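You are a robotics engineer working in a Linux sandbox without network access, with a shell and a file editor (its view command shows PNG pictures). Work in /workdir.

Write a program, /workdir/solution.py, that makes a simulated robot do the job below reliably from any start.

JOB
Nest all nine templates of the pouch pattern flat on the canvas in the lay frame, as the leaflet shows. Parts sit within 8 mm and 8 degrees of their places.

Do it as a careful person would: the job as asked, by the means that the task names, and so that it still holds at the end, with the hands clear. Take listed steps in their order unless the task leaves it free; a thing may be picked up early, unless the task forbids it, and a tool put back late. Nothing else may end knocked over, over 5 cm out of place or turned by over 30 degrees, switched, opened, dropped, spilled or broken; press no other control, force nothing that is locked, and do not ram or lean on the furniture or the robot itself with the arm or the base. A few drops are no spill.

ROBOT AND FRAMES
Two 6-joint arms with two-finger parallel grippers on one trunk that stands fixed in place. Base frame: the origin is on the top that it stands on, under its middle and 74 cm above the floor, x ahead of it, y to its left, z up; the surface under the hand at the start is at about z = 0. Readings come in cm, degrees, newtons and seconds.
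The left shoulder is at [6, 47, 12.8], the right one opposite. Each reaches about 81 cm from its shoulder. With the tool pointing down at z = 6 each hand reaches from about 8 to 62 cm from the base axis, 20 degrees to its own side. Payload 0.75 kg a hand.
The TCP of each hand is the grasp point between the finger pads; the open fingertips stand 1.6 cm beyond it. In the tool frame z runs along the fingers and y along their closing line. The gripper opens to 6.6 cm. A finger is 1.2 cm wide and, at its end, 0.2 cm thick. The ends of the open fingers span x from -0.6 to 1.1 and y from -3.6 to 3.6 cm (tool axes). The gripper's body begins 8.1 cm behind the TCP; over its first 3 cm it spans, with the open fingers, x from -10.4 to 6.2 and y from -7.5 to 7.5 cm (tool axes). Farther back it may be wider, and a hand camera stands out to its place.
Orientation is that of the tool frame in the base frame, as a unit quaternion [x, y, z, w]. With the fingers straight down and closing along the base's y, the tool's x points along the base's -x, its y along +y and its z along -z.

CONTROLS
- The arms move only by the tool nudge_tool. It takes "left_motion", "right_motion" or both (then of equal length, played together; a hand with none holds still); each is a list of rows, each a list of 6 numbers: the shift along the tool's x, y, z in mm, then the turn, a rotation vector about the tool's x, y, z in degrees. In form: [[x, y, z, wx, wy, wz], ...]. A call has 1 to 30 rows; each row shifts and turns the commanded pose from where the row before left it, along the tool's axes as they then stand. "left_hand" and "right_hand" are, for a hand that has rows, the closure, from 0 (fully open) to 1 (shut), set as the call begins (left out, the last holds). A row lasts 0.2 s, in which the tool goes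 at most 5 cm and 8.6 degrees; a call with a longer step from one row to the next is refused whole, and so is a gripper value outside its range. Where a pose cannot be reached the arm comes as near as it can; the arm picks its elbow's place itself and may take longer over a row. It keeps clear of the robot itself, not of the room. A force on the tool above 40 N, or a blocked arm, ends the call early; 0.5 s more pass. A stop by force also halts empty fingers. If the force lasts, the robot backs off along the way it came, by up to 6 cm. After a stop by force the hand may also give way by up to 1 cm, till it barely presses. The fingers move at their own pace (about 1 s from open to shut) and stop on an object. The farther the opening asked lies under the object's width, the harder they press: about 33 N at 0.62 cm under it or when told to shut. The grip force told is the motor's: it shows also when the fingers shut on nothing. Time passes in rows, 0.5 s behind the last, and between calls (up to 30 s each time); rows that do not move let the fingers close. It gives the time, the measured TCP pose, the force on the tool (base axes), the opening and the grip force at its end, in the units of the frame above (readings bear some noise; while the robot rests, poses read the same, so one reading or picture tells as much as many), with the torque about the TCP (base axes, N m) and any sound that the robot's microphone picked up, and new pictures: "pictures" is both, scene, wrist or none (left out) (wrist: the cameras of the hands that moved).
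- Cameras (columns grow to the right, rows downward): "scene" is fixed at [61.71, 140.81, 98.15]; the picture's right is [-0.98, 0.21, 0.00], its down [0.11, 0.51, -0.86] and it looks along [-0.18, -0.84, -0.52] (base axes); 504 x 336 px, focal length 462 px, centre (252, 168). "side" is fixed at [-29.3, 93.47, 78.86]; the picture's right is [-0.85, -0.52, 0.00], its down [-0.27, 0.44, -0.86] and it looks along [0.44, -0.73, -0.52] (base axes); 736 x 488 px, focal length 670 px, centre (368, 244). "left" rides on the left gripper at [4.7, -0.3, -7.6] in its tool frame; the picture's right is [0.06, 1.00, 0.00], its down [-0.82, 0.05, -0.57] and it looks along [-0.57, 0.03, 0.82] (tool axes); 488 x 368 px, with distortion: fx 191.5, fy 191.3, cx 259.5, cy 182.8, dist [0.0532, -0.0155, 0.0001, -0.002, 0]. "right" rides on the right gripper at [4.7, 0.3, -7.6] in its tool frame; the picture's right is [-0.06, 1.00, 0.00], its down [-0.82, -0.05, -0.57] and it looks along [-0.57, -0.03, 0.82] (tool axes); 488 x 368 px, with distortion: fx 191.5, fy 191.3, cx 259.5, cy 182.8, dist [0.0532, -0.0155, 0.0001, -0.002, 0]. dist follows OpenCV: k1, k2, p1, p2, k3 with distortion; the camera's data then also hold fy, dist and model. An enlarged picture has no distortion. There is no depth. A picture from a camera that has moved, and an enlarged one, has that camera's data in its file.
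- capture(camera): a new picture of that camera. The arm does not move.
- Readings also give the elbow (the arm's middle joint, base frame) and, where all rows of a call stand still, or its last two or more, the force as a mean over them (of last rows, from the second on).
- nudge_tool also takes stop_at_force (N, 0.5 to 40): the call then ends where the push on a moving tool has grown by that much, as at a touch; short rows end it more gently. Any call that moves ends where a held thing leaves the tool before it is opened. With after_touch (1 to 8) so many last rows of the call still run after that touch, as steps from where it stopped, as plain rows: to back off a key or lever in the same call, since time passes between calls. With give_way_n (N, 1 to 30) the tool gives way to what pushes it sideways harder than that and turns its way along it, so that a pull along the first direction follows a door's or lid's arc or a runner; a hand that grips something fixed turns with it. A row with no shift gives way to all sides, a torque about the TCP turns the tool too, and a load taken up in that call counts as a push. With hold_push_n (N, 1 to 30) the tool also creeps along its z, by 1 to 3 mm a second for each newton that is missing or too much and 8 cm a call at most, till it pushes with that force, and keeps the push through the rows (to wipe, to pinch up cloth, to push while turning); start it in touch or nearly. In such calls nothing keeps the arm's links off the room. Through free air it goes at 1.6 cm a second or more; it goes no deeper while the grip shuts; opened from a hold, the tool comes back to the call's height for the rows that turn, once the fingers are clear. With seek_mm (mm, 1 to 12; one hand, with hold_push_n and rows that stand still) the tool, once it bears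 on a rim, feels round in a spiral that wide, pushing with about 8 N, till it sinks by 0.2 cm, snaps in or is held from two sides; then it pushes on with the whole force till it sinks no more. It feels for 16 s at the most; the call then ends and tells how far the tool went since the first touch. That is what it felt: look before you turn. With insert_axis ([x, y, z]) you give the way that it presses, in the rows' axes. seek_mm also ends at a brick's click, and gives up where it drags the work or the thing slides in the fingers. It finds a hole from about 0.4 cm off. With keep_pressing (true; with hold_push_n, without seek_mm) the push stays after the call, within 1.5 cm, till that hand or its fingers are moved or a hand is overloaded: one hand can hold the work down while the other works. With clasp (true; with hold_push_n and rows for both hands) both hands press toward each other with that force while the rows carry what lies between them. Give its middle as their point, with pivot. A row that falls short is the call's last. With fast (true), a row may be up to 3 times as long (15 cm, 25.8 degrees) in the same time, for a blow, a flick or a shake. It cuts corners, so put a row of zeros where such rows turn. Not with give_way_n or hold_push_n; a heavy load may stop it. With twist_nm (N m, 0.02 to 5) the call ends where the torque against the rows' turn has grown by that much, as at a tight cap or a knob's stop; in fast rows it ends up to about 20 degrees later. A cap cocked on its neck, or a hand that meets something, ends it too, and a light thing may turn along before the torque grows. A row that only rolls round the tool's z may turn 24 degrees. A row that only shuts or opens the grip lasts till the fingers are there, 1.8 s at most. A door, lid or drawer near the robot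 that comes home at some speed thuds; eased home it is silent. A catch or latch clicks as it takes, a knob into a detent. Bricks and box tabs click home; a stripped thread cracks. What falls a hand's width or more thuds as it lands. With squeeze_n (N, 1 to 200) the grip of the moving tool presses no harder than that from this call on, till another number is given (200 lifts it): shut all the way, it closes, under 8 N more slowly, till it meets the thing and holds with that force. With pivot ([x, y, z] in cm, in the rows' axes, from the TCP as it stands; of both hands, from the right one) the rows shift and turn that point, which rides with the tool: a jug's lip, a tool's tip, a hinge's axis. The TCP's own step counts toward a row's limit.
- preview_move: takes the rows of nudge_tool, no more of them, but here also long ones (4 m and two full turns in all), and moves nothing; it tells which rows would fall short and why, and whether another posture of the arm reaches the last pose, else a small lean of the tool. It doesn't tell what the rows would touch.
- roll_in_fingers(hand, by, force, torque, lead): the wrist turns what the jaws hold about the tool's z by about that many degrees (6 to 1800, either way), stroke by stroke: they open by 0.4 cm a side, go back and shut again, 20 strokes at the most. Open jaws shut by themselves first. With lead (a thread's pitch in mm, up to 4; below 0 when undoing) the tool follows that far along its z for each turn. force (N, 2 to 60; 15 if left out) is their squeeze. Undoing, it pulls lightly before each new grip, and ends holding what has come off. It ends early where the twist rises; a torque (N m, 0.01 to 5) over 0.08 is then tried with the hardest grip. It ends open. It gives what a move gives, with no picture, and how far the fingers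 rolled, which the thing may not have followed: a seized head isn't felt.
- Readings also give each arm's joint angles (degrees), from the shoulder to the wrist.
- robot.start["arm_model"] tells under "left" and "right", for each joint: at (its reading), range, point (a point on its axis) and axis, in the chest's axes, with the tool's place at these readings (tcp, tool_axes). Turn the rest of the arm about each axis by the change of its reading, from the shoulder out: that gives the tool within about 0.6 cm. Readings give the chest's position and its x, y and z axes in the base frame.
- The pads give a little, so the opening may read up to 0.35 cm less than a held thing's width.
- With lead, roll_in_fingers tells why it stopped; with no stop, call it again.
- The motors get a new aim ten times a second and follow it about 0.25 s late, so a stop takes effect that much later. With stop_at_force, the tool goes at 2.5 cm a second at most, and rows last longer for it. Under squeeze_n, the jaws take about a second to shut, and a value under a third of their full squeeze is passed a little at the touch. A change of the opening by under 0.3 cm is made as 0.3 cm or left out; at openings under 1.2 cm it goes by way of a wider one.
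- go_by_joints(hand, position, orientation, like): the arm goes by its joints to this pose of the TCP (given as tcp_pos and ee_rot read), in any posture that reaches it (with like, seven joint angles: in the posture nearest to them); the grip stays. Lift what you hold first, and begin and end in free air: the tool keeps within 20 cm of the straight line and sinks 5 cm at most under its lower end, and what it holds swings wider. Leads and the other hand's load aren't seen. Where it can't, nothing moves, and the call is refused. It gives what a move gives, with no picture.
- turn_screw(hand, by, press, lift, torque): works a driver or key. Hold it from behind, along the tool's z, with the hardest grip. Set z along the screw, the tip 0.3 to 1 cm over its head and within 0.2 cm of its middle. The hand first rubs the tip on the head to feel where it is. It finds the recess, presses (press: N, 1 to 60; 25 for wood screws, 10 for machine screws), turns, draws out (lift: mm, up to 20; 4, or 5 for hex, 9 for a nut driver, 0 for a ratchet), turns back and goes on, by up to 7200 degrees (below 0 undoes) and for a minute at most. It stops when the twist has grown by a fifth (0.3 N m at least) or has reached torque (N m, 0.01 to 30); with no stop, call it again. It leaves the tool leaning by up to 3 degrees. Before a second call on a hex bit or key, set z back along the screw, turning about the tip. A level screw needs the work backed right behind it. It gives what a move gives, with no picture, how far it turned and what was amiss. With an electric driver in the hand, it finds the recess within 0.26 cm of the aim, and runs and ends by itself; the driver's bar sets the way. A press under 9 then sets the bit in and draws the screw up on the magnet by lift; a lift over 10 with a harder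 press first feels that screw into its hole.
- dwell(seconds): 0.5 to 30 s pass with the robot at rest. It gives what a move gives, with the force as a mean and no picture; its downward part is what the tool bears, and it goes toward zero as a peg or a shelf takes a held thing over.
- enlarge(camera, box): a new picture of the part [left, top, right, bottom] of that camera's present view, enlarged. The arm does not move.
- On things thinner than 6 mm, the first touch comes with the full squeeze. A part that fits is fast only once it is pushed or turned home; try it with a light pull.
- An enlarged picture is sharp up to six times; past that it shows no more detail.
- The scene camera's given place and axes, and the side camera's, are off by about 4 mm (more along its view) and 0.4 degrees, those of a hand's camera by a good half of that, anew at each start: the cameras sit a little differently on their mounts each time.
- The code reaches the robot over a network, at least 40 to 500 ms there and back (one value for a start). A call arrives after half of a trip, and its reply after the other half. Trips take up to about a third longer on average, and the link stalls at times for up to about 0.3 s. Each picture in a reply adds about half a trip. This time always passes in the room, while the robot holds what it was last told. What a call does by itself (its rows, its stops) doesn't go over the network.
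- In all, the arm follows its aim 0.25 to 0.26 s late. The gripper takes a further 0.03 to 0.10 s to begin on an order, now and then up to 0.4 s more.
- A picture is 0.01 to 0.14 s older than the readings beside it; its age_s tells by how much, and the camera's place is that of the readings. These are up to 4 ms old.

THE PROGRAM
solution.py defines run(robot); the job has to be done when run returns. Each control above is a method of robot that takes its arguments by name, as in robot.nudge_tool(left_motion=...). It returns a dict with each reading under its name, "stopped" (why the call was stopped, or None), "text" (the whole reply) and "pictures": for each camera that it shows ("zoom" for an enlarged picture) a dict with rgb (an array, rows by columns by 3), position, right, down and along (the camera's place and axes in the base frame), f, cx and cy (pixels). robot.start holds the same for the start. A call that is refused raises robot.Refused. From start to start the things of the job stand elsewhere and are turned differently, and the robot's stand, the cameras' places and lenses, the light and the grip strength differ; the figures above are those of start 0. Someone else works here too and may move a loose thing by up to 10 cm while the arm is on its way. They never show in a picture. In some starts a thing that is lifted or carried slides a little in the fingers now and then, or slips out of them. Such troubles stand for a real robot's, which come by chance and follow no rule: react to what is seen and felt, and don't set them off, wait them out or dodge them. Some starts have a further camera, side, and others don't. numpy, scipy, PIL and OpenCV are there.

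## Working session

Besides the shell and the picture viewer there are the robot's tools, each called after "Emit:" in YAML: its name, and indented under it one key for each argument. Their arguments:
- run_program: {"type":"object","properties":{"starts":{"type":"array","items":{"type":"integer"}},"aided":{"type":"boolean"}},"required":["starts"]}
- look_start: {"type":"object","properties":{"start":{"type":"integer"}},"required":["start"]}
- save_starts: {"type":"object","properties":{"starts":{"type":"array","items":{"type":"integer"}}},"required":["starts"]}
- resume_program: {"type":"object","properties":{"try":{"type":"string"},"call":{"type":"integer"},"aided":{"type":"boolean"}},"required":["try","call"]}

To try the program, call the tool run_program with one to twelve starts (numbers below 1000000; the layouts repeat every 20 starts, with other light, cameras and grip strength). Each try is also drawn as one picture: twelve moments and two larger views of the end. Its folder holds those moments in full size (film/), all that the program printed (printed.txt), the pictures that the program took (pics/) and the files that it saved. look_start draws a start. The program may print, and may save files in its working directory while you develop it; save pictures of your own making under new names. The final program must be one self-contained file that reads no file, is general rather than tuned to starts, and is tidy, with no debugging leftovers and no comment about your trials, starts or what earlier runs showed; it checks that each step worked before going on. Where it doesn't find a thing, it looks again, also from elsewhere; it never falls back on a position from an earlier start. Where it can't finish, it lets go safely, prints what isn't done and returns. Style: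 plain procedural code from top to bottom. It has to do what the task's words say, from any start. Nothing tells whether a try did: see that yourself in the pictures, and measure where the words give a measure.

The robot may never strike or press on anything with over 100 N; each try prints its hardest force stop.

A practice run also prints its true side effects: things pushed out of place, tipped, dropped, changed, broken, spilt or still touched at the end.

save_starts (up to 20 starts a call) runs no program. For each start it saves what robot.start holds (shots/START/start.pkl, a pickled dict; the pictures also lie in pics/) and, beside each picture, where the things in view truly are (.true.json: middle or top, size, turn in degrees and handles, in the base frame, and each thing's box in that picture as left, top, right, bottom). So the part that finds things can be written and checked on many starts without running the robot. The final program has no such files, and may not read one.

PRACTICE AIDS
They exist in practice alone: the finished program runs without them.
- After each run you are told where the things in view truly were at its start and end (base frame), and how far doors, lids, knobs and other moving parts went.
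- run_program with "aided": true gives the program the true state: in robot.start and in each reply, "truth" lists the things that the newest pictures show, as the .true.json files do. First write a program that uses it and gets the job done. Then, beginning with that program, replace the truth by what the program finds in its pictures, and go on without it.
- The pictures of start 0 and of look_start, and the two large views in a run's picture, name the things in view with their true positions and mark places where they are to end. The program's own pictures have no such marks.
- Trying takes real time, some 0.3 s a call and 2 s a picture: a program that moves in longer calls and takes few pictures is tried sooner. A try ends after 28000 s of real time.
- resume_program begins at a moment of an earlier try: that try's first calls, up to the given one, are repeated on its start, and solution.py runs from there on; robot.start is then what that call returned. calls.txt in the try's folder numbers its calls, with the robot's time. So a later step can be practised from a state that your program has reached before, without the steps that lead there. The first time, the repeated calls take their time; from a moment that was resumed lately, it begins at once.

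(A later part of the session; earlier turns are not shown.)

```bash
cd /workdir; ls; cat src/a_geometry.py
```

```text
dev.py
exp1.py
exp2.py
exp3.py
exp4.py
lay.py
leafgeo.py
mont.py
pics
probe_lib.py
runs
shots
solution.py
src
start0
summ.py
t1.py
t10.py
t11.py
t2.py
t3.py
t4.py
t5.py
t6.py
t7.py
t8.py
t9.py
tmp
vis0.py
"""Nest the nine templates of the pouch pattern in the lay frame.

Lengths are in cm. Poses are 4 x 4 matrices. A template's origin is on its top
face under the knob; the frame's origin is in its middle, level with the rails.
"""
import cv2
import numpy as np
from numpy.linalg import inv, norm
from scipy.spatial.transform import Rotation

DEG = np.pi / 180

# ---------------------------------------------------------------- the things

# Corners of each outline as x, y, corner radius.
CORNERS = {
    "tab": [(-2.8, -1.8, .15), (1.2, -1.8, .15), (2.8, 0, .15), (1.2, 1.8, .15), (-2.8, 1.8, .15)],
    "gusset": [(-12, -1.8, .8), (12, -1.8, .8), (12, 1.8, .8), (-12, 1.8, .8)],
    "face": [(-4.3, -4.7, 1.4), (4.3, -4.7, 1.4), (5.9, 4.7, .15), (-5.9, 4.7, .15)],
    "side": [(-2, -4.7, .15), (2.8, -4.7, .15), (1.2, 4.7, .15), (-2, 4.7, .15)],
    "body": [(-6.3, -4.7, .15), (6.3, -4.7, .15), (4.7, 4.7, .15), (-4.7, 4.7, .15)],
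    "pocket": [(-3.4, -1.4, .15), (0, -3.2, .15), (3.4, -1.4, .15), (3.4, 3.2, .15), (-3.4, 3.2, .15)],
    "sole": [(-5.9, -3.2, 1.6), (5.9, -3.2, 1.6), (5.9, 3.2, 1.6), (-5.9, 3.2, 1.6)],
    "flap": [(-5.4, -3.2, 1.6), (5.4, -3.2, 3.2), (5.4, 3.2, .15), (-5.4, 3.2, .15)],
}
# The leaflet's lay in its order: x, y and turn in the frame, then the small
# shift toward the parts already laid that leaves room for the later ones.
LAY = {
    "tab": (12.1, 8.1, 0, (.1, .1)),
    "gusset": (-2.9, 8.1, 0, (0, .1)),
    "face": (-5.6, 1.4, 0, (0, .2)),
    "side 1": (-12.9, 1.4, 0, (0, .2)),
    "side 2": (12.9, 1.4, 180, (.1, .2)),
    "body": (5.2, 1.4, 0, (0, .2)),
    "pocket": (11.5, -6.7, 0, (.1, .05)),
    "sole": (2.0, -6.7, 0, (.2, .05)),
    "flap": (-9.5, -6.7, 0, (.1, .05)),
}
THICKNESS = .4
SEAM_INSET = .5
KNOB_RADIUS, KNOB_TOP = .9, 2.3
FRAME_INNER, FRAME_OUTER = np.array([15.1, 10.1]), np.array([16.5, 11.5])
RAIL_TOP, CANVAS = 1.8, 1.1

# ------------------------------------------------------------------ the robot

SHOULDER = {"left": np.array([6, 47, 12.8]), "right": np.array([6, -47, 12.8])}
UPPER_ARM, FOREARM, WRIST = np.hypot(30, 6), 30.0, 20.0
HANDS = tuple(SHOULDER)


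# ------------------------------------------------------------------- geometry

def screw(step):
    """The pose for a shift and a rotation vector."""
    matrix = np.eye(4)
    matrix[:3, :3] = Rotation.from_rotvec(step[3:]).as_matrix()
    matrix[:3, 3] = step[:3]
    return matrix


def unscrew(matrix):
    return np.r_[matrix[:3, 3], Rotation.from_matrix(matrix[:3, :3]).as_rotvec()]


def shift(x=0., y=0., z=0., yaw=0.):
    return screw([x, y, z, 0, 0, yaw * DEG])


def pointing(x, y, z, heading, pitch):
    """A tool pose with the fingers down, leaning toward the heading by pitch."""
    return shift(x, y, z, heading) @ screw([0, 0, 0, 0, (180 - pitch) * DEG, 0])


def yaw_of(matrix):
    return np.degrees(np.arctan2(-matrix[..., 0, 1], matrix[..., 1, 1]))


def wrap(degrees):
    return (degrees + 180) % 360 - 180


def carry(matrix, points):
    return points @ matrix[:3, :3].T + matrix[:3, 3]


def kind(name):
    return name.split()[0]


def outline(corners, inset=0.):
    """The polygon of a template, each corner an arc of four pieces."""
    points = []
    for i, (x, y, radius) in enumerate(corners):
        corner = np.array([x, y])
        before = corner - corners[i - 1][:2]
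        after = corners[(i + 1) % len(corners)][:2] - corner
        before, after = before / norm(before), after / norm(after)
        turn = np.arccos(before @ after)
        radius = max(radius, inset + .01)
        middle = corner + radius * (np.array([-before[1], before[0]]) - before * np.tan(turn / 2))
        angles = np.arctan2(-before[0], before[1]) + np.linspace(0, turn, 5)
        points += [(*(middle + (radius - inset) * np.array([np.cos(a), np.sin(a)])), 0) for a in angles]
    return np.array(points)


def rectangle(half):
    return np.array([(-1, -1, 0), (1, -1, 0), (1, 1, 0), (-1, 1, 0)]) * (*half, 0)


def outward(polygon):
    sides = np.roll(polygon, -1, axis=0) - polygon
    normals = np.cross(sides, (0, 0, 1))
    return normals / norm(normals, axis=1, keepdims=True)


def beyond(polygon, points):
    """How far points lie outside a convex polygon; below zero inside it."""
    normals = outward(polygon)[:, :2]
    return (points[..., :2] @ normals.T - (normals * polygon[:, :2]).sum(1)).max(-1)


def gap(moving, fixed, shifts):
    """The gap between two convex polygons, for each shift of the first."""
    axes = np.vstack([outward(fixed), -outward(moving)])[:, :2]
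    apart = (moving[:, :2] @ axes.T).min(0) - (fixed[:, :2] @ axes.T).max(0)
    return (apart + shifts @ axes.T).max(1)


OUTLINE = {name: outline(corners) for name, corners in CORNERS.items()}


def turning(axis, angles):
    return Rotation.from_rotvec(np.multiply.outer(angles, np.eye(3)[axis])).as_matrix()


def arm_angles(hand, tool):
    """Joint angles (radians) for tool poses; the elbow's is 0 out of reach."""
    x, y, z = (tool[..., :3, 3] - WRIST * tool[..., :3, 2] - SHOULDER[hand]).T
    bend = (x * x + y * y + z * z - UPPER_ARM ** 2 - FOREARM ** 2) / (2 * UPPER_ARM * FOREARM)
    elbow = np.arccos(np.clip(bend, -1, 1))
    waist = np.arctan2(y, x)
    shoulder = np.arctan2(np.hypot(x, y), z) - np.arctan2(FOREARM * np.sin(elbow), UPPER_ARM + FOREARM * np.cos(elbow))
    rest = turning(1, -shoulder - elbow) @ turning(2, -waist) @ tool[..., :3, :3]
    return np.stack([waist, shoulder, elbow, np.arctan2(rest[..., 1, 2], rest[..., 0, 2]),
                     np.arccos(np.clip(rest[..., 2, 2], -1, 1)), np.arctan2(rest[..., 2, 1], -rest[..., 2, 0])], -1)


def arm_pose(hand, angles):
    waist, shoulder, elbow, roll, pitch, spin = angles
    upper = turning(2, waist) @ turning(1, shoulder)
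    lower = upper @ turning(1, elbow)
    tool = np.eye(4)
    tool[:3, :3] = lower @ turning(2, roll) @ turning(1, pitch) @ turning(2, spin)
    tool[:3, 3] = SHOULDER[hand] + UPPER_ARM * upper[:, 2] + FOREARM * lower[:, 2] + WRIST * tool[:3, 2]
    return tool
```

```bash
cd /workdir; cat src/b_sight.py; cat dev.py; cat lay.py
```

```text
# ------------------------------------------------- what is known, and how well

# One filter holds every pose with their joint covariance. A camera's entry is
# the correction of its reading; a held template's entry is relative to its tool.
SLOT = {name: slice(6 * i, 6 * i + 6) for i, name in enumerate((*HANDS, "scene", "side", "frame", *LAY))}
pose, holder, mount, reading, opening = {}, {}, {}, {}, {}
doubt = np.zeros((6 * len(SLOT), 6 * len(SLOT)))
chance = np.random.default_rng(0)


def spread(across, height, tilt, yaw):
    """A covariance from standard deviations in cm and degrees."""
    return np.diag(np.square([across, across, height, tilt * DEG, tilt * DEG, yaw * DEG]))


def believe(name, matrix, covariance):
    pose[name] = matrix
    doubt[SLOT[name], :] = doubt[:, SLOT[name]] = 0
    doubt[SLOT[name], SLOT[name]] = covariance


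def loosen(name, covariance):
    doubt[SLOT[name], SLOT[name]] += covariance


def absorb(jacobian, weight, pull, noise):
    """Take in a measurement given as an information matrix and vector."""
    gain = doubt @ jacobian.T @ inv(np.eye(len(pull)) + weight @ (jacobian @ doubt @ jacobian.T + noise))
    change = gain @ pull
    doubt[:] -= gain @ weight @ jacobian @ doubt
    doubt[:] = (doubt + doubt.T) / 2
    for name in pose:
        pose[name] = pose[name] @ screw(change[SLOT[name]])


def tool(hand):
    return reading[hand] @ pose[hand]


def where(name):
    return tool(holder[name]) @ pose[name] if name in holder else pose[name]


def things():
    return [name for name in ("frame", *LAY) if name in pose]


# ------------------------------------------------------------------- pictures

def along(path, spacing, seam=False):
    """Rows of point, direction and seam flag. Edges are dark on their right."""
    rows = []
    for start, end in zip(path, path[1:]):
        length = norm(end - start)
        count = int(length / spacing + .2)
        rows += [(*(start + (end - start) * (i + .5) / count), *(end - start) / length, seam) for i in range(count)]
    return np.array(rows)


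def around(polygon, spacing, seam=False):
    return along(np.vstack([polygon, polygon[:1]]), spacing, seam)


def finger(side, gape):
    """A finger's contour as its camera sees it, from the back over the tip."""
    contour = np.array([(2, 30, -3.6), (1.87, 2.1, -3.6), (.72, .2, 1.62), (.72, 0, 1.62), (-.3, 0, 1.62),
                        (-2.9, .85, -5.1), (-9, 30, -7)])
    return (contour + (0, gape / 2, 0)) * (1, side, 1)


EDGES = {name: np.vstack([around(OUTLINE[name], .35), around(outline(corners, SEAM_INSET), .35, True)])
         for name, corners in CORNERS.items()}
EDGES["frame"] = np.vstack([around(rectangle(FRAME_OUTER - .05), .6), around(rectangle(FRAME_INNER + .05)[::-1], .6)])


def project(view, points):
    return view["focal"] * points[..., :2] / np.maximum(points[..., 2:], .5) + view["centre"]


def sample(image, pixels):
    grid = np.clip(pixels, -9, 9999).astype(np.float32)
    return cv2.remap(image, grid, None, cv2.INTER_LINEAR, borderValue=(np.nan,) * 3)


def placement(picture):
    matrix = np.eye(4)
    matrix[:3, :3] = Rotation.from_matrix(np.c_[picture["right"], picture["down"], picture["along"]]).as_matrix()
    matrix[:3, 3] = picture["position"]
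    return matrix


def make_view(camera, picture, told_mount, gape=None):
    """A picture ready for measuring; with gape, the fingers are blanked out."""
    rgb = cv2.GaussianBlur(picture["rgb"].astype(np.float32), (0, 0), .7)
    view = {"camera": camera, "rgb": rgb, "focal": picture["f"], "read": placement(picture) @ inv(told_mount),
            "centre": np.array([picture["cx"], picture["cy"]]) - .5}
    if gape is not None:
        mask = np.zeros(rgb.shape[:2], np.uint8)
        for side in (-1, 1):
            contour = project(view, carry(inv(mount[camera]), finger(side, gape)))
            cv2.fillPoly(mask, [np.int32(contour)], 1)
        rgb[cv2.dilate(mask, np.ones((11, 11))) > 0] = np.nan
    view["grey"] = rgb.mean(2)
    return view


def eye(view):
    return view["read"] @ pose[view["camera"]] @ mount[view["camera"]]


def seen_from(view, name):
    """A thing's pose in the camera, and how it depends on the filter's entries."""
    camera = view["camera"]
    jacobian = np.zeros((6, len(doubt)))
    jacobian[:, SLOT[name]] = np.eye(6)
    if holder.get(name) == camera:
        return inv(mount[camera]) @ pose[name], jacobian
    back = inv(where(name)) @ view["read"] @ pose[camera]
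    turn = back[:3, :3]
    jacobian[:, SLOT[camera]] = -np.block([[turn, np.cross(back[:3, 3], turn.T).T], [np.zeros((3, 3)), turn]])
    return inv(eye(view)) @ where(name), jacobian


def hidden(view, name, points):
    """Which of a thing's points, given in the camera, other things cover."""
    covered = np.zeros(len(points), bool)
    for other in things():
        back = inv(seen_from(view, other)[0])
        local, origin = carry(back, points), back[:3, 3]
        for level in (0,) if other == "frame" else (-THICKNESS, 0, .8, 1.5, KNOB_TOP):
            if other == name and level <= 0:
                continue
            share = (level - local[:, 2]) / (origin[2] - local[:, 2])
            crossing = (local + share[:, None] * (origin - local))[:, :2]
            if other == "frame":
                inside = (abs(crossing) < FRAME_OUTER).all(1) & (abs(crossing) > FRAME_INNER - .03).any(1)
            elif level > 0:
                inside = norm(crossing, axis=1) < KNOB_RADIUS + .2
            else:
                inside = beyond(OUTLINE[kind(other)], crossing) < .2
            covered |= inside & (share < 1) & (share * (origin[2] - local[:, 2]) > .2)
    return covered


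def linearise(view, edges, placed):
    """Pixels and normals of edge points, and how a small step moves them."""
    points, directions = carry(placed, edges[:, :3]), edges[:, 3:6] @ placed[:3, :3].T
    pixels = project(view, points)
    tangents = project(view, points + .01 * directions) - pixels
    normals = tangents[:, ::-1] * (-1, 1) / (norm(tangents, axis=1, keepdims=True) + 1e-9)
    slope = np.c_[normals, -(normals * points[:, :2]).sum(1) / points[:, 2]] * view["focal"] / points[:, 2:]
    slope = slope @ placed[:3, :3]
    return pixels, normals, np.c_[slope, np.cross(edges[:, :3], slope)]


def contrast(view, pixels, normals, seam, reach):
    """Along each normal: the strength of edge or seam peaks, their offsets, and whether it shows."""
    steps = np.arange(-reach - 3, reach + 4)
    grid = pixels[:, None] + steps[:, None] * normals[:, None]
    profile = np.mean([sample(view["grey"], grid + k * normals[:, None, ::-1] * (1, -1)) for k in (-2, 0, 2)], 0)
    left, middle, right = profile[:, :-4], profile[:, 2:-2], profile[:, 4:]
    response = np.where(seam[:, None], (left + right) / 2 - middle, profile[:, 1:-3] - profile[:, 3:-1])
    height = np.where(seam[:, None], 2 * (np.minimum(left, right) - middle), response) / (left + 20)
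    before, here, after = response[:, :-2], response[:, 1:-1], response[:, 2:]
    height = np.where((here >= before) & (here > after) & (height[:, 1:-1] > .012), height[:, 1:-1], 0)
    offsets = steps[3:-3] + np.nan_to_num((before - after) / np.minimum(2 * (before - 2 * here + after), -1e-6))
    return height / (height + .04), offsets, np.isfinite((before + after)[:, reach])


def match(view, edges, slack, guess, covariance):
    """Fit edges to a picture, first by trying many steps and then by least squares.

    Gives the step from the guess, its information matrix and vector, and for
    each edge point 1 if found, 0 if missing and NaN if it does not show.
    """
    seam, rows = edges[:, 6] > 0, np.arange(len(edges))
    step, prior, scale = np.zeros(6), inv(covariance), 1.
    while True:
        pixels, normals, slope = linearise(view, edges, guess @ screw(step))
        unsure = scale * np.sqrt(((slope @ covariance) * slope).sum(1))
        if np.percentile(unsure, 80) < .8:
            break
        reach = int(np.clip(3 * unsure.max(), 4, 90))
        strength = contrast(view, pixels, normals, seam, reach)[0]
        blur = max(.8, np.median(unsure) / 3)
        votes = np.max([np.roll(strength, k, 1) * np.exp(-.5 * (k / blur) ** 2)
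                        for k in range(-int(2 * blur), int(2 * blur) + 1)], 0)
        votes[:, [0, -1]] = 0
        trials = scale * chance.standard_normal((3000, 6)) @ np.linalg.cholesky(covariance).T
        trials[0] = 0
        score = votes[rows, np.clip(np.rint(trials @ slope.T).astype(int) + reach, 0, 2 * reach)].sum(1)
        step = step + trials[np.argmax(score - ((trials + step) @ prior * (trials + step)).sum(1) / 2)]
        scale *= .6
    for reach in (5, 4, 3):
        pixels, normals, slope = linearise(view, edges, guess @ screw(step))
        strength, offsets, shows = contrast(view, pixels, normals, seam, reach)
        best = np.argmax(strength * np.exp(-.5 * (np.arange(-reach, reach + 1) * 1.5 / reach) ** 2), 1)
        strength, offsets = strength[rows, best], offsets[rows, best]
        noise = np.hypot(.5, slack * norm(slope[:, :2], axis=1))
        aims = offsets + slope @ step
        design = np.c_[slope, ~seam]
        misses = offsets
        for tolerance in (reach / 2, reach / 3, .8):
            weights = strength / (1 + (misses / (2 * np.hypot(tolerance, noise - .5))) ** 2) ** 2 / noise ** 2 / 2
            # The seventh unknown is how far bright areas bleed over their edges.
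            weight, pull = design.T @ (design * weights[:, None]), design.T @ (weights * aims)
            bleed = weight[6] / (weight[6, 6] + 1 / .4 ** 2), pull[6] / (weight[6, 6] + 1 / .4 ** 2)
            weight, pull = (weight - np.outer(weight[6], bleed[0]))[:6, :6], (pull - weight[6] * bleed[1])[:6]
            step = np.linalg.solve(weight + prior, pull)
            misses = aims - design @ np.r_[step, bleed[1] - bleed[0][:6] @ step]
    found = (strength > 0) & (abs(misses) < 2.5 * noise)
    return step, weight, pull, np.where(shows, found, np.nan)


def showing(view, name):
    """The edge points of a thing that should show, with the slack (cm) of each."""
    placed = seen_from(view, name)[0]
    edges = EDGES[kind(name)].copy()
    sight = inv(placed)[:3, 3] - edges[:, :3]
    facing = (sight * np.cross(edges[:, 3:6], (0, 0, 1))).sum(1) / sight[:, 2]
    # Where a template's side shows, the edge lies somewhere between its top and foot.
    flank = (facing > 0) & (edges[:, 6] == 0) & (name != "frame")
    edges[flank, 2] = -THICKNESS / 2
    points = carry(placed, edges[:, :3])
    sharpness = view["focal"] / np.maximum(points[:, 2], .5) * sight[:, 2] / norm(sight, axis=1)
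    keep = (points[:, 2] > 3) & (sight[:, 2] > .35 * norm(sight, axis=1))
    keep &= sharpness > np.where(edges[:, 6] > 0, 12, 2 if name == "frame" else 4)
    keep &= np.isfinite(sample(view["grey"], project(view, points)[None])[0])
    if keep.any():
        keep &= ~hidden(view, name, points)
    return edges[keep], np.where(flank, facing * THICKNESS / 2.5, .01)[keep]


def measure(view, name, least=.6):
    """Update the filter from a thing's edges. True if found, False if missing, None if out of view."""
    edges, slack = showing(view, name)
    if len(edges) < 12:
        return None
    guess, jacobian = seen_from(view, name)
    noise = spread(.012, .02, .08, .04)
    step, weight, pull, found = match(view, edges, slack, guess, jacobian @ doubt @ jacobian.T + noise)
    if np.isfinite(found).sum() < 12:
        return None
    if np.nanmean(found) < least:
        return False
    absorb(jacobian, weight, pull, noise)
    return True


def fit_mount(view):
    """Set where a hand's camera sits relative to its open fingers; True if they were found."""
    hand, edges = view["camera"], []
    for side in (-1, 1):
        back, outer, upper, lower, heel = finger(side, opening[hand])[1:6]
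        tip = np.array([outer + .4 * (back - outer), outer, upper, lower, lower + .35 * (heel - lower)])
        edges.extend(along(tip[::-side], .1))
    step, _, _, found = match(view, np.array(edges), .01, inv(mount[hand]), spread(.3, .4, .02, .02))
    if np.nansum(found) < .8 * len(edges):
        return False
    mount[hand] = inv(screw(step)) @ mount[hand]
    return True
import pickle,glob,time,sys
for f in sorted(glob.glob('/workdir/src/[ab]_*.py')): exec(open(f).read())
import lay,vis0
TOLD={}
for h,s in (('left',1),('right',-1)):
    M=np.eye(4); M[:3,:3]=Rotation.from_matrix(np.array([[.06*s,-.8168,-.5738],[.9982,.0491*s,.0345*s],[0,-.5748,.8183]])).as_matrix(); M[:3,3]=4.7,-.3*s,-7.6; TOLD[h]=M
TOLD['scene']=TOLD['side']=np.eye(4)
def reset():
    pose.clear();holder.clear();doubt[:]=0
    for h in HANDS: believe(h,np.eye(4),spread(.6,.6,3,3)); mount[h]=TOLD[h].copy()
    for h in ('scene','side'): believe(h,np.eye(4),spread(.4,.6,.4,.4)); mount[h]=np.eye(4)
def truth(i):
    o={};n=0
    for k,T in vis0.truth_bodies(lay.L[i%20],.4):
        if k=='side': n+=1;k=f'side {n}'
        o[k]=T
    return o
def pics(run):
    return {e[1]:e[2] for e in pickle.load(open(run+'/log.pkl','rb')) if e[0]=='pic'}
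def overlay(view,rgb,S=2,names=None):
    im=cv2.resize(np.ascontiguousarray(rgb[:,:,::-1]),None,fx=S,fy=S,interpolation=cv2.INTER_CUBIC)
    m=cv2.resize(np.isnan(view['grey']).astype(np.uint8),None,fx=S,fy=S,interpolation=cv2.INTER_NEAREST)
    im[m>0]=im[m>0]//2+np.uint8([40,0,40])
    for n in names or things():
        e,sl=showing(view,n)
        if len(e)==0: continue
        px,nr,slope=linearise(view,e,seen_from(view,n)[0]); st,off,sh=contrast(view,px,nr,e[:,6]>0,2)
        for a,s_,h in zip(px,st.max(1),sh):
            cv2.circle(im,tuple(int(v) for v in (a+.5)*S*8-4),8,(0,200,0) if s_>0 else (0,0,255) if h else (255,0,255),-1,cv2.LINE_AA,3)
    return im
def grid(ims,cols,f):
    H=max(i.shape[0] for i in ims);W=max(i.shape[1] for i in ims)
    ims=[cv2.copyMakeBorder(i,0,H-i.shape[0],0,W-i.shape[1],0) for i in ims]
    while len(ims)%cols: ims.append(ims[0]*0)
    cv2.imwrite(f,np.vstack([np.hstack(ims[r:r+cols]) for r in range(0,len(ims),cols)]))
np.set_printoptions(precision=2,suppress=True,linewidth=200)
def nice(T):
    v=unscrew(T); return np.r_[v[:3],v[3:]/DEG]
import json,glob,pickle,numpy as np
from probe_lib import *
from vis0 import *
L={}
for i in range(20):
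    d={}
    for f in glob.glob(f'shots/{i}/pics/*.true.json'):
        for t in json.load(open(f))['things']: d[(t['name'],tuple(t['centre']))]=t
    L[i]=list(d.values())
if __name__=='__main__':
    from collections import defaultdict
    S=defaultdict(set);XY=defaultdict(list)
    for i in L:
        s=pickle.load(open(f'shots/{i}/start.pkl','rb'))
        for t in L[i]: S[t['name']].add(tuple(t['size'])); XY[t['name']].append(t['centre'][:2]+[t['yaw']])
        p=s['pictures']['left']; M=np.linalg.inv(pose_of(s,'left'))@cam_pose(p)
        print(i,len(truth_bodies(L[i])),np.round(M[:3,3],2),np.round(M[:3,2],3),p['f'],p['cx'],p['cy'],p['rgb'].shape,s['left_tcp_pos'],s['right_tcp_pos'],list(s['pictures']))
    for k in S: print(k,S[k],np.min(XY[k],0),np.max(XY[k],0))
    print(s.keys()); print(p.keys())
```

```bash
cd /workdir; cat probe_lib.py; cat vis0.py; cat exp4.py; cat t8.py; cat t11.py; cat t5.py; ls runs; nproc; free -g
```

```text
import numpy as np, cv2, pickle
from scipy.spatial.transform import Rotation as Rot
LOG=[]
def pose_of(r,h):
    T=np.eye(4); T[:3,:3]=Rot.from_quat(r[h+'_ee_rot']).as_matrix(); T[:3,3]=r[h+'_tcp_pos']; return T
def tool(p,yaw=0,pitch=0):
    T=np.eye(4); T[:3,3]=p
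    T[:3,:3]=(Rot.from_euler('z',yaw,degrees=True)*Rot.from_euler('y',180-pitch,degrees=True)).as_matrix(); return T
def rows_between(A,B,step=4.0,turn=7.5):
    rv=Rot.from_matrix(A[:3,:3].T@B[:3,:3]).as_rotvec()
    n=int(max(1,np.ceil(np.linalg.norm(B[:3,3]-A[:3,3])/step),np.ceil(np.degrees(np.linalg.norm(rv))/turn)))
    rows=[];R=A[:3,:3]
    for i in range(n):
        rows.append([float(v) for v in list(R.T@(B[:3,3]-A[:3,3])*10/n)+list(np.degrees(rv)/n)])
        R=R@Rot.from_rotvec(rv/n).as_matrix()
    return rows
CMD={}
def go(robot,h,B,hand=None,still=2,step=4.0,**kw):
    rows=rows_between(CMD[h],B,step)+[[0]*6]*still
    for i in range(0,len(rows),30):
        a={h+'_motion':rows[i:i+30]}
        if hand is not None: a[h+'_hand']=hand
        r=robot.nudge_tool(**a,**kw)
    CMD[h]=B.copy()
    M=pose_of(r,h)
    print(h,'t',r['t'],'cmd',np.round(B[:3,3],2),'err',np.round(M[:3,3]-B[:3,3],2),np.round(Rot.from_matrix(M[:3,:3]@B[:3,:3].T).as_rotvec(degrees=True),1),'F',r[h+'_contact_force'],'q',r[h+'_joint angles'],r['stopped'])
    LOG.append(('go',h,B.copy(),{k:v for k,v in r.items() if k!='pictures'}))
    return r
def shot(robot,name,cam,box=None):
    r=robot.capture(camera=cam) if box is None else robot.enlarge(camera=cam,box=box)
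    p=r['pictures'][cam if box is None else 'zoom']
    LOG.append(('pic',name,p,r.get('truth')))
    cv2.imwrite(f'z_{name}.png',p['rgb'][:,:,::-1])
    return p
def proj(p,X):
    d=np.asarray(X,float)-p['position']; z=d@p['along']
    return np.array([p['cx']+p['f']*(d@p['right'])/z,p['cy']+p['f']*(d@p['down'])/z])
def save():
    pickle.dump(LOG,open('log.pkl','wb'))
L1=np.hypot(30,6); A1=np.degrees(np.arctan2(6,30)); L2=30.0; L3=20.0
SH={'left':np.array([6,47,12.8]),'right':np.array([6,-47,12.8])}
SG={'left':np.array([-1,1,1,-1,1,-1.]),'right':np.ones(6)}
def fk(h,q):
    q=np.asarray(q,float)*SG[h]
    Rz=Rot.from_euler('z',q[0],degrees=True)
    p=SH[h]+(Rz*Rot.from_euler('y',q[1]+A1,degrees=True)).apply([0,0,L1])
    R=Rz*Rot.from_euler('y',q[1]+q[2],degrees=True)
    p=p+R.apply([0,0,L2])
    R=R*Rot.from_euler('ZYZ',q[3:],degrees=True)
    T=np.eye(4);T[:3,:3]=R.as_matrix();T[:3,3]=p+R.apply([0,0,L3]);return T
def ik(h,T):
    w=T[:3,3]-L3*T[:3,2]-SH[h]; d=np.linalg.norm(w)
    c=(d*d-L1*L1-L2*L2)/(2*L1*L2)
    if abs(c)>1: return None
    e=np.arccos(c); a=np.arctan2(np.hypot(w[0],w[1]),w[2])-np.arctan2(L2*np.sin(e),L1+L2*np.cos(e))
    q=[np.degrees(np.arctan2(w[1],w[0])),np.degrees(a)-A1,np.degrees(e)+A1]
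    R=Rot.from_euler('ZY',[q[0],q[1]+q[2]],degrees=True).inv()*Rot.from_matrix(T[:3,:3])
    return np.array(q+list(R.as_euler('ZYZ',degrees=True)))*SG[h]
def joints(r,h): return np.delete(np.array(r[h+'_joint angles']),2)
def goj(robot,h,B,hand=None,still=2,**kw):
    qa,qb=ik(h,CMD[h]),ik(h,B)
    assert qb is not None,('unreachable',B)
    n=1
    while True:
        P=[CMD[h]]+[fk(h,qa+(qb-qa)*k/n) for k in range(1,n)]+[B]
        rows=[rows_between(a,b) for a,b in zip(P,P[1:])]
        if all(len(r)==1 for r in rows): break
        n+=1
    rows=[r[0] for r in rows]+[[0]*6]*still
    for i in range(0,len(rows),30):
        a={h+'_motion':rows[i:i+30]}
        if hand is not None: a[h+'_hand']=hand
        r=robot.nudge_tool(**a,**kw)
    CMD[h]=B.copy()
    M=pose_of(r,h)
    print(h,'t',r['t'],'cmd',np.round(B[:3,3],2),'err',np.round(M[:3,3]-B[:3,3],2),'dq',np.round(joints(r,h)-qb,1),'F',r[h+'_contact_force'],'q',np.round(qb),r['stopped'],r[h+'_opening'])
    LOG.append(('go',h,B.copy(),{k:v for k,v in r.items() if k!='pictures'}))
    return r
def zoom_at(robot,name,cam,p,X,half):
    c=proj(p,X); d=(np.asarray(X)-p['position'])@p['along']; w=max(41,half*p['f']/d)
    return shot(robot,name,cam,[float(max(0,c[0]-w)),float(max(0,c[1]-w*.76)),float(min(488,c[0]+w)),float(min(368,c[1]+w*.76))])
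import numpy as np, cv2
from scipy.spatial.transform import Rotation as Rot
OUT={
 'gusset':[(-12,-1.8,.8),(12,-1.8,.8),(12,1.8,.8),(-12,1.8,.8)],
 'tab':[(-2.8,-1.8,.15),(1.2,-1.8,.15),(2.8,0,.15),(1.2,1.8,.15),(-2.8,1.8,.15)],
 'side':[(-2,-4.7,.15),(2.8,-4.7,.15),(1.2,4.7,.15),(-2,4.7,.15)],
 'face':[(-4.3,-4.7,1.4),(4.3,-4.7,1.4),(5.9,4.7,.15),(-5.9,4.7,.15)],
 'body':[(-6.3,-4.7,.15),(6.3,-4.7,.15),(4.7,4.7,.15),(-4.7,4.7,.15)],
 'flap':[(-5.4,-3.2,1.6),(5.4,-3.2,3.2),(5.4,3.2,.15),(-5.4,3.2,.15)],
 'sole':[(-5.9,-3.2,1.6),(5.9,-3.2,1.6),(5.9,3.2,1.6),(-5.9,3.2,1.6)],
 'pocket':[(-3.4,-1.4,.15),(0,-3.2,.15),(3.4,-1.4,.15),(3.4,3.2,.15),(-3.4,3.2,.15)]}
def polygon(corners):
    pts=[]
    for i,(x,y,r) in enumerate(corners):
        c=np.array([x,y]); a=c-corners[i-1][:2]; b=np.array(corners[(i+1)%len(corners)][:2])-c
        a=a/np.linalg.norm(a); b=b/np.linalg.norm(b); turn=np.arccos(a@b)
        m=c-a*r*np.tan(turn/2)+r*np.array([-a[1],a[0]]); s=np.arctan2(-a[0],a[1])
        pts+=[m+r*np.array([np.cos(t),np.sin(t)]) for t in np.linspace(s,s+turn,5)]
    return np.array(pts)
def samples(poly,step):
    P,N=[],[]
    for a,b in zip(poly,np.roll(poly,-1,0)):
        l=np.linalg.norm(b-a)
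        if l<.25: continue
        n=max(1,int(round(l/step)))
        for k in range(n):
            P.append([*(a+(b-a)*(k+.5)/n),0]); N.append([(b-a)[1]/l,-(b-a)[0]/l,0])
    return np.array(P),np.array(N)
SHAPE={k:samples(polygon(v),.3) for k,v in OUT.items()}
rect=lambda x,y:np.array([[-x,-y],[x,-y],[x,y],[-x,y]])
def frame_shape(b=.07):
    o=samples(rect(16.5-b,11.5-b),.5); i=samples(rect(15.1+b,10.1+b),.5)
    return np.vstack([o[0],i[0]]),np.vstack([o[1],-i[1]])
SHAPE['frame']=frame_shape()
def pose(x,y,z,yaw):
    T=np.eye(4);T[:3,:3]=Rot.from_euler('z',yaw,degrees=True).as_matrix();T[:3,3]=x,y,z;return T
def cam_pose(p):
    T=np.eye(4);T[:3,:3]=Rot.from_matrix(np.c_[p['right'],p['down'],p['along']]).as_matrix();T[:3,3]=p['position'];return T
def step(v):
    T=np.eye(4);T[:3,:3]=Rot.from_rotvec(v[3:]).as_matrix();T[:3,3]=v[:3];return T
def project(p,X):
    z=np.maximum(X[...,2:3],1e-3); u=X[...,:2]/z
    if 'dist' in p:
        k1,k2,p1,p2,_=p['dist']; r=np.minimum((u*u).sum(-1,keepdims=True),3.5); x,y=u[...,:1],u[...,1:]
        u=u*(1+k1*r+k2*r*r)+np.concatenate([2*p1*x*y+p2*(r+2*x*x),p1*(r+2*y*y)+2*p2*x*y],-1)
    return u*[p['f'],p.get('fy',p['f'])]+[p['cx']-.5,p['cy']-.5]
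def ap(T,X): return X@T[:3,:3].T+T[:3,3]
def fit(p,C,csig,bodies,reaches=(30,20,12,8,5,3,3,3)):
    g=cv2.GaussianBlur(p['rgb'][...,0].astype(np.float32),(0,0),.8)
    dark=cv2.dilate(cv2.morphologyEx((p['rgb'].max(2)<62).astype(np.uint8),cv2.MORPH_OPEN,np.ones((5,5))),np.ones((7,7)))
    H,W=g.shape; x=np.zeros(6*(1+len(bodies))); sig=np.concatenate([csig]+[b[2] for b in bodies])+1e-6
    for reach in reaches:
        Cc=C@step(x[:6]); A=[];R=[];dbg=[]
        for i,(k,T,_) in enumerate(bodies):
            P,N=SHAPE[k]; M=np.linalg.inv(Cc)@T@step(x[6*i+6:6*i+12])
            X=ap(M,P); u=project(p,X); t=project(p,ap(M,P+.01*np.cross([0,0,1],N)))-u
            n=np.c_[t[:,1],-t[:,0]]; n/=np.linalg.norm(n,axis=1,keepdims=True)+1e-9
            n*=np.sign(((project(p,ap(M,P+.01*N))-u)*n).sum(1))[:,None]
            ok=(X[:,2]>1)&(u[:,0]>4)&(u[:,0]<W-5)&(u[:,1]>4)&(u[:,1]<H-5)
            if not ok.any(): continue
            X,u,n,Pk=X[ok],u[ok],n[ok],P[ok]
            s=np.arange(-reach-1,reach+2); q=(u[:,None]+s[None,:,None]*n[:,None]).astype(np.float32)
            v=cv2.remap(g,q[...,0],q[...,1],cv2.INTER_LINEAR,borderMode=cv2.BORDER_REPLICATE)
            d=(v[:,:-2]-v[:,2:])/2; d[cv2.remap(dark,q[...,0],q[...,1],cv2.INTER_NEAREST)[:,1:-1]>0]=0
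            pk=(d[:,1:-1]>=d[:,:-2])&(d[:,1:-1]>d[:,2:])
            sc=np.where(pk,d[:,1:-1],0)*np.exp(-.5*(s[2:-2]/reach)**2); j=sc.argmax(1)+1; r=np.arange(len(j))
            a,b,c=d[r,j-1],d[r,j],d[r,j+1]; off=s[j+1]+.5*(a-c)/np.minimum(a-2*b+c,-1e-6); good=sc.max(1)>3
            G=np.stack([((project(p,X+1e-3*e)-u)*n).sum(1)/1e-3 for e in np.eye(3)],1)
            J=np.zeros((len(u),len(x))); J[:,:3]=-G; J[:,3:6]=-np.cross(X,G); Gb=G@M[:3,:3]
            J[:,6*i+6:6*i+9]=Gb; J[:,6*i+9:6*i+12]=np.cross(Pk,Gb)
            A.append(J[good]);R.append(off[good]);dbg.append((k,u,n,off,good))
        A=np.vstack(A);R=np.concatenate(R);dx=np.zeros(len(x))
        for sc in (reach/2,reach/4,max(.7,reach/6)):
            w=1/(1+((R-A@dx)/sc)**2)**2/sc**2/4
            Hs=A.T@(A*w[:,None])+np.diag(sig**-2.)
            dx=np.linalg.solve(Hs,A.T@(w*R)-x/sig**2)
        x+=dx
    return C@step(x[:6]),[T@step(x[6*i+6:6*i+12]) for i,(k,T,_) in enumerate(bodies)],dbg,np.sqrt(np.diag(np.linalg.inv(Hs)))
def draw(p,dbg,S=2):
    im=cv2.resize(p['rgb'][:,:,::-1],None,fx=S,fy=S,interpolation=cv2.INTER_CUBIC)
    for k,u,n,off,good in dbg:
        for a,o,g in zip(u,off,good):
            cv2.circle(im,tuple(np.int32((a+.5)*S*8)),8,(0,200,0) if g and abs(o)<1 else (0,0,255) if g else (255,0,255),-1,cv2.LINE_AA,3)
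    return im
NAMES={'lay frame':'frame','gusset template':'gusset','tab template':'tab','side template':'side','face panel template':'face','body panel template':'body','flap template':'flap','sole panel template':'sole','pocket template':'pocket'}
def truth_bodies(things,th=.5):
    o=[]
    for t in things:
        if t['name'] in NAMES:
            k=NAMES[t['name']]; T=pose(*t['centre'][:2],1.8 if k=='frame' else t['foot_top_z'][0]+th,t['yaw'])
            T=T@pose({'side':-.37,'tab':.03}.get(k,0),0,0,0); o.append((k,T))
    return o

import pickle
def rd(r,h):
    T=np.eye(4); T[:3,:3]=Rotation.from_quat(r[h+'_ee_rot']).as_matrix(); T[:3,3]=r[h+'_tcp_pos']; return T
def run(robot):
    LOG=[]; rng=np.random.default_rng(1); CMD={}
    for h,sg in (('left',1),('right',-1)):
        T=pointing(35,40*sg,25,-10*sg,0); CMD[h]=T
        r=robot.go_by_joints(hand=h,position=list(T[:3,3]),orientation=list(Rotation.from_matrix(T[:3,:3]).as_quat()))
    def send(h,Q):
        rows=[]
        for q in Q:
            B=arm_pose(h,q); v=unscrew(inv(CMD[h])@B); rows.append([float(x) for x in np.r_[v[:3]*10,v[3:]/DEG]]); CMD[h]=B
        for i in range(0,len(rows),30): r=robot.nudge_tool(**{h+'_motion':rows[i:i+30]})
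        return r
    def move(h,qb):
        qa=arm_angles(h,CMD[h]); n=int(abs(qb-qa).sum()/DEG/3.5)+2
        return send(h,[qa+(qb-qa)*k/n for k in range(1,n+1)])
    for h,sg in (('left',1),('right',-1)):
        for rad,az,rel,pitch in [(25,-20,0,0),(30,-20,60,10),(32,-20,150,25),(40,-30,-60,10),(40,-50,0,30),(48,-60,0,0),(52,-60,50,10),(56,-60,-30,0),(60,-65,0,20),(66,-65,20,30),(64,-65,-30,28)]:
            T=pointing(6+rad*np.cos(az*DEG),sg*(47+rad*np.sin(az*DEG)),10,sg*(az+rel),pitch); qg=arm_angles(h,T)
            move(h,qg)
            for k in range(4):
                s=rng.choice([-1,1],6) if k%2==0 else -s
                q0=arm_angles(h,rd(move(h,qg-s*np.array([1.2,2.6,2,1.2,1.2,1.5])*DEG),h))
                r=send(h,[qg]*3); LOG.append((h,T,qg,s,q0,arm_angles(h,rd(r,h)),r[h+'_contact_force']))
        move(h,arm_angles(h,pointing(35,40*sg,25,-10*sg,0)))
    pickle.dump(LOG,open('log.pkl','wb'))
exec(open('dev.py').read())
ims=[];COL=[]
for r in sorted(glob.glob('runs/007_*')):
    i=int(r.split('start')[1]); P=pics(r); reset(); TR=truth(i); t0=time.time()
    for n,T in TR.items(): believe(n,T,spread(.05,.01,.03,.3))
    out=[]
    for h in HANDS:
        opening[h]=6.6; assert fit_mount(make_view(h,P[h+'_b1'],TOLD[h]))
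        for nm in ('_fr','_b1','_b0','_fing'):
            if nm in('_b1','_b0'): loosen(h,spread(.15,.15,.5,.5))
            v=make_view(h,P[h+nm],TOLD[h],6.6); res=''
            for n in sorted(things(),key=lambda n:-len(showing(v,n)[0])):
                m=measure(v,n)
                if m is not None: res+=n[:2]+('+' if m else '-')
                if m and n!='frame':
                    M=seen_from(v,n)[0]; a=np.linspace(0,6.28,8,endpoint=False)
                    k=np.nanmean(sample(v['rgb'],project(v,carry(M,np.c_[.4*np.cos(a),.4*np.sin(a),a*0+2.3]))[None])[0],0)
                    pl=np.nanmedian(sample(v['rgb'],project(v,carry(M,OUTLINE[kind(n)]*.8))[None])[0],0)
                    COL.append((kind(n),k,pl))
            out.append(res); 
            if i in(1,15,16): ims.append(overlay(v,P[h+nm]['rgb'],1))
        out.append(str(nice(pose[h])))
    print(i,round(time.time()-t0,1),*out)
grid(ims,4,'tmp/m.png'); pickle.dump(COL,open('tmp/col.pkl','wb'))
exec(open('dev.py').read())
def levers(h,q):
    T=arm_pose(h,q); out=turning(2,q[0])[:,0]; ax=turning(2,q[0])@turning(1,q[1]+q[2]); ax5=ax@turning(2,q[3])
    t=T[:3,2]; tq=np.cross(t,[0,0,-1])
    return np.sin(q[1]),np.sin(q[1]+q[2]),t@out,tq@ax[:,2],tq@ax5[:,1]
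for r in sorted(glob.glob('runs/009_*')):
  L=pickle.load(open(r+'/log.pkl','rb'))
  for h in HANDS:
    E=[e for e in L if e[0]==h]; d=np.array([e[5]-e[2] for e in E])/DEG; s=np.array([e[3] for e in E]); lv=np.array([levers(h,e[2]) for e in E]); o=[]
    for j,cols in enumerate([[],[0,1,2],[1,2],[3],[4],[]]):
        A=np.c_[np.ones(len(E)),lv[:,cols],-s[:,j]]
        if j==1: A=np.c_[A,-s[:,j]*(lv[:,0]-.7)]
        x=np.linalg.lstsq(A,d[:,j],rcond=None)[0]; o.append(f'{x} {np.std(d[:,j]-A@x):.2f}')
    print(r[9:],h,*o,sep=' | ')
exec(open('src/a_geometry.py').read())
import lay,vis0,probe_lib as pl
T=pointing(40,0,5,-60,20); q=arm_angles('right',T); print(np.degrees(q),pl.ik('right',T),abs(arm_pose('right',q)-T).max())
HP=[(h,p) for h in range(0,360,10) for p in (-10,0,10,20,30,38)]
G=np.array([pointing(0,0,1.5,h,p)@shift(-.2,0,-.65) for h,p in HP]); HP=np.array(HP)
def ok(hand,T):
    o=True
    for dz in (0,4.5):
        q=np.degrees(arm_angles(hand,shift(z=dz)@T@G))
        o=o&(q[:,2]>22)&(q[:,2]<140)&(q[:,1]<77)&(q[:,4]>15)&(q[:,4]<121)&(abs(q[:,5])<165)&(abs(q[:,3])<165)
    return o
for i in range(20):
    tb=vis0.truth_bodies(lay.L[i],.4); F=[T for k,T in tb if k=='frame'][0]
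    for flip in (0,180):
        out=[]
        for n,(x,y,a,_) in LAY.items():
            Q=F@shift(yaw=flip)@shift(x,y,-.3,a); best=99
            for k,T in tb:
                if k==kind(n):
                    for h in HANDS:
                        o=ok(h,T)&ok(h,Q)
                        if o.any(): best=min(best,abs(HP[o,1]).min())
            out.append(int(best))
        print(i,flip,out,max(out))
003_start0
004_start0
005_start0
006_start0
007_start1
007_start10
007_start12
007_start13
007_start15
007_start16
007_start18
007_start19
007_start2
007_start3
007_start5
007_start8
008_start1
008_start13
008_start8
009_start104
009_start211
009_start317
2
               total        used        free      shared  buff/cache   available
Mem:               3           0           3           0           0           3
Swap:              0           0           0
```

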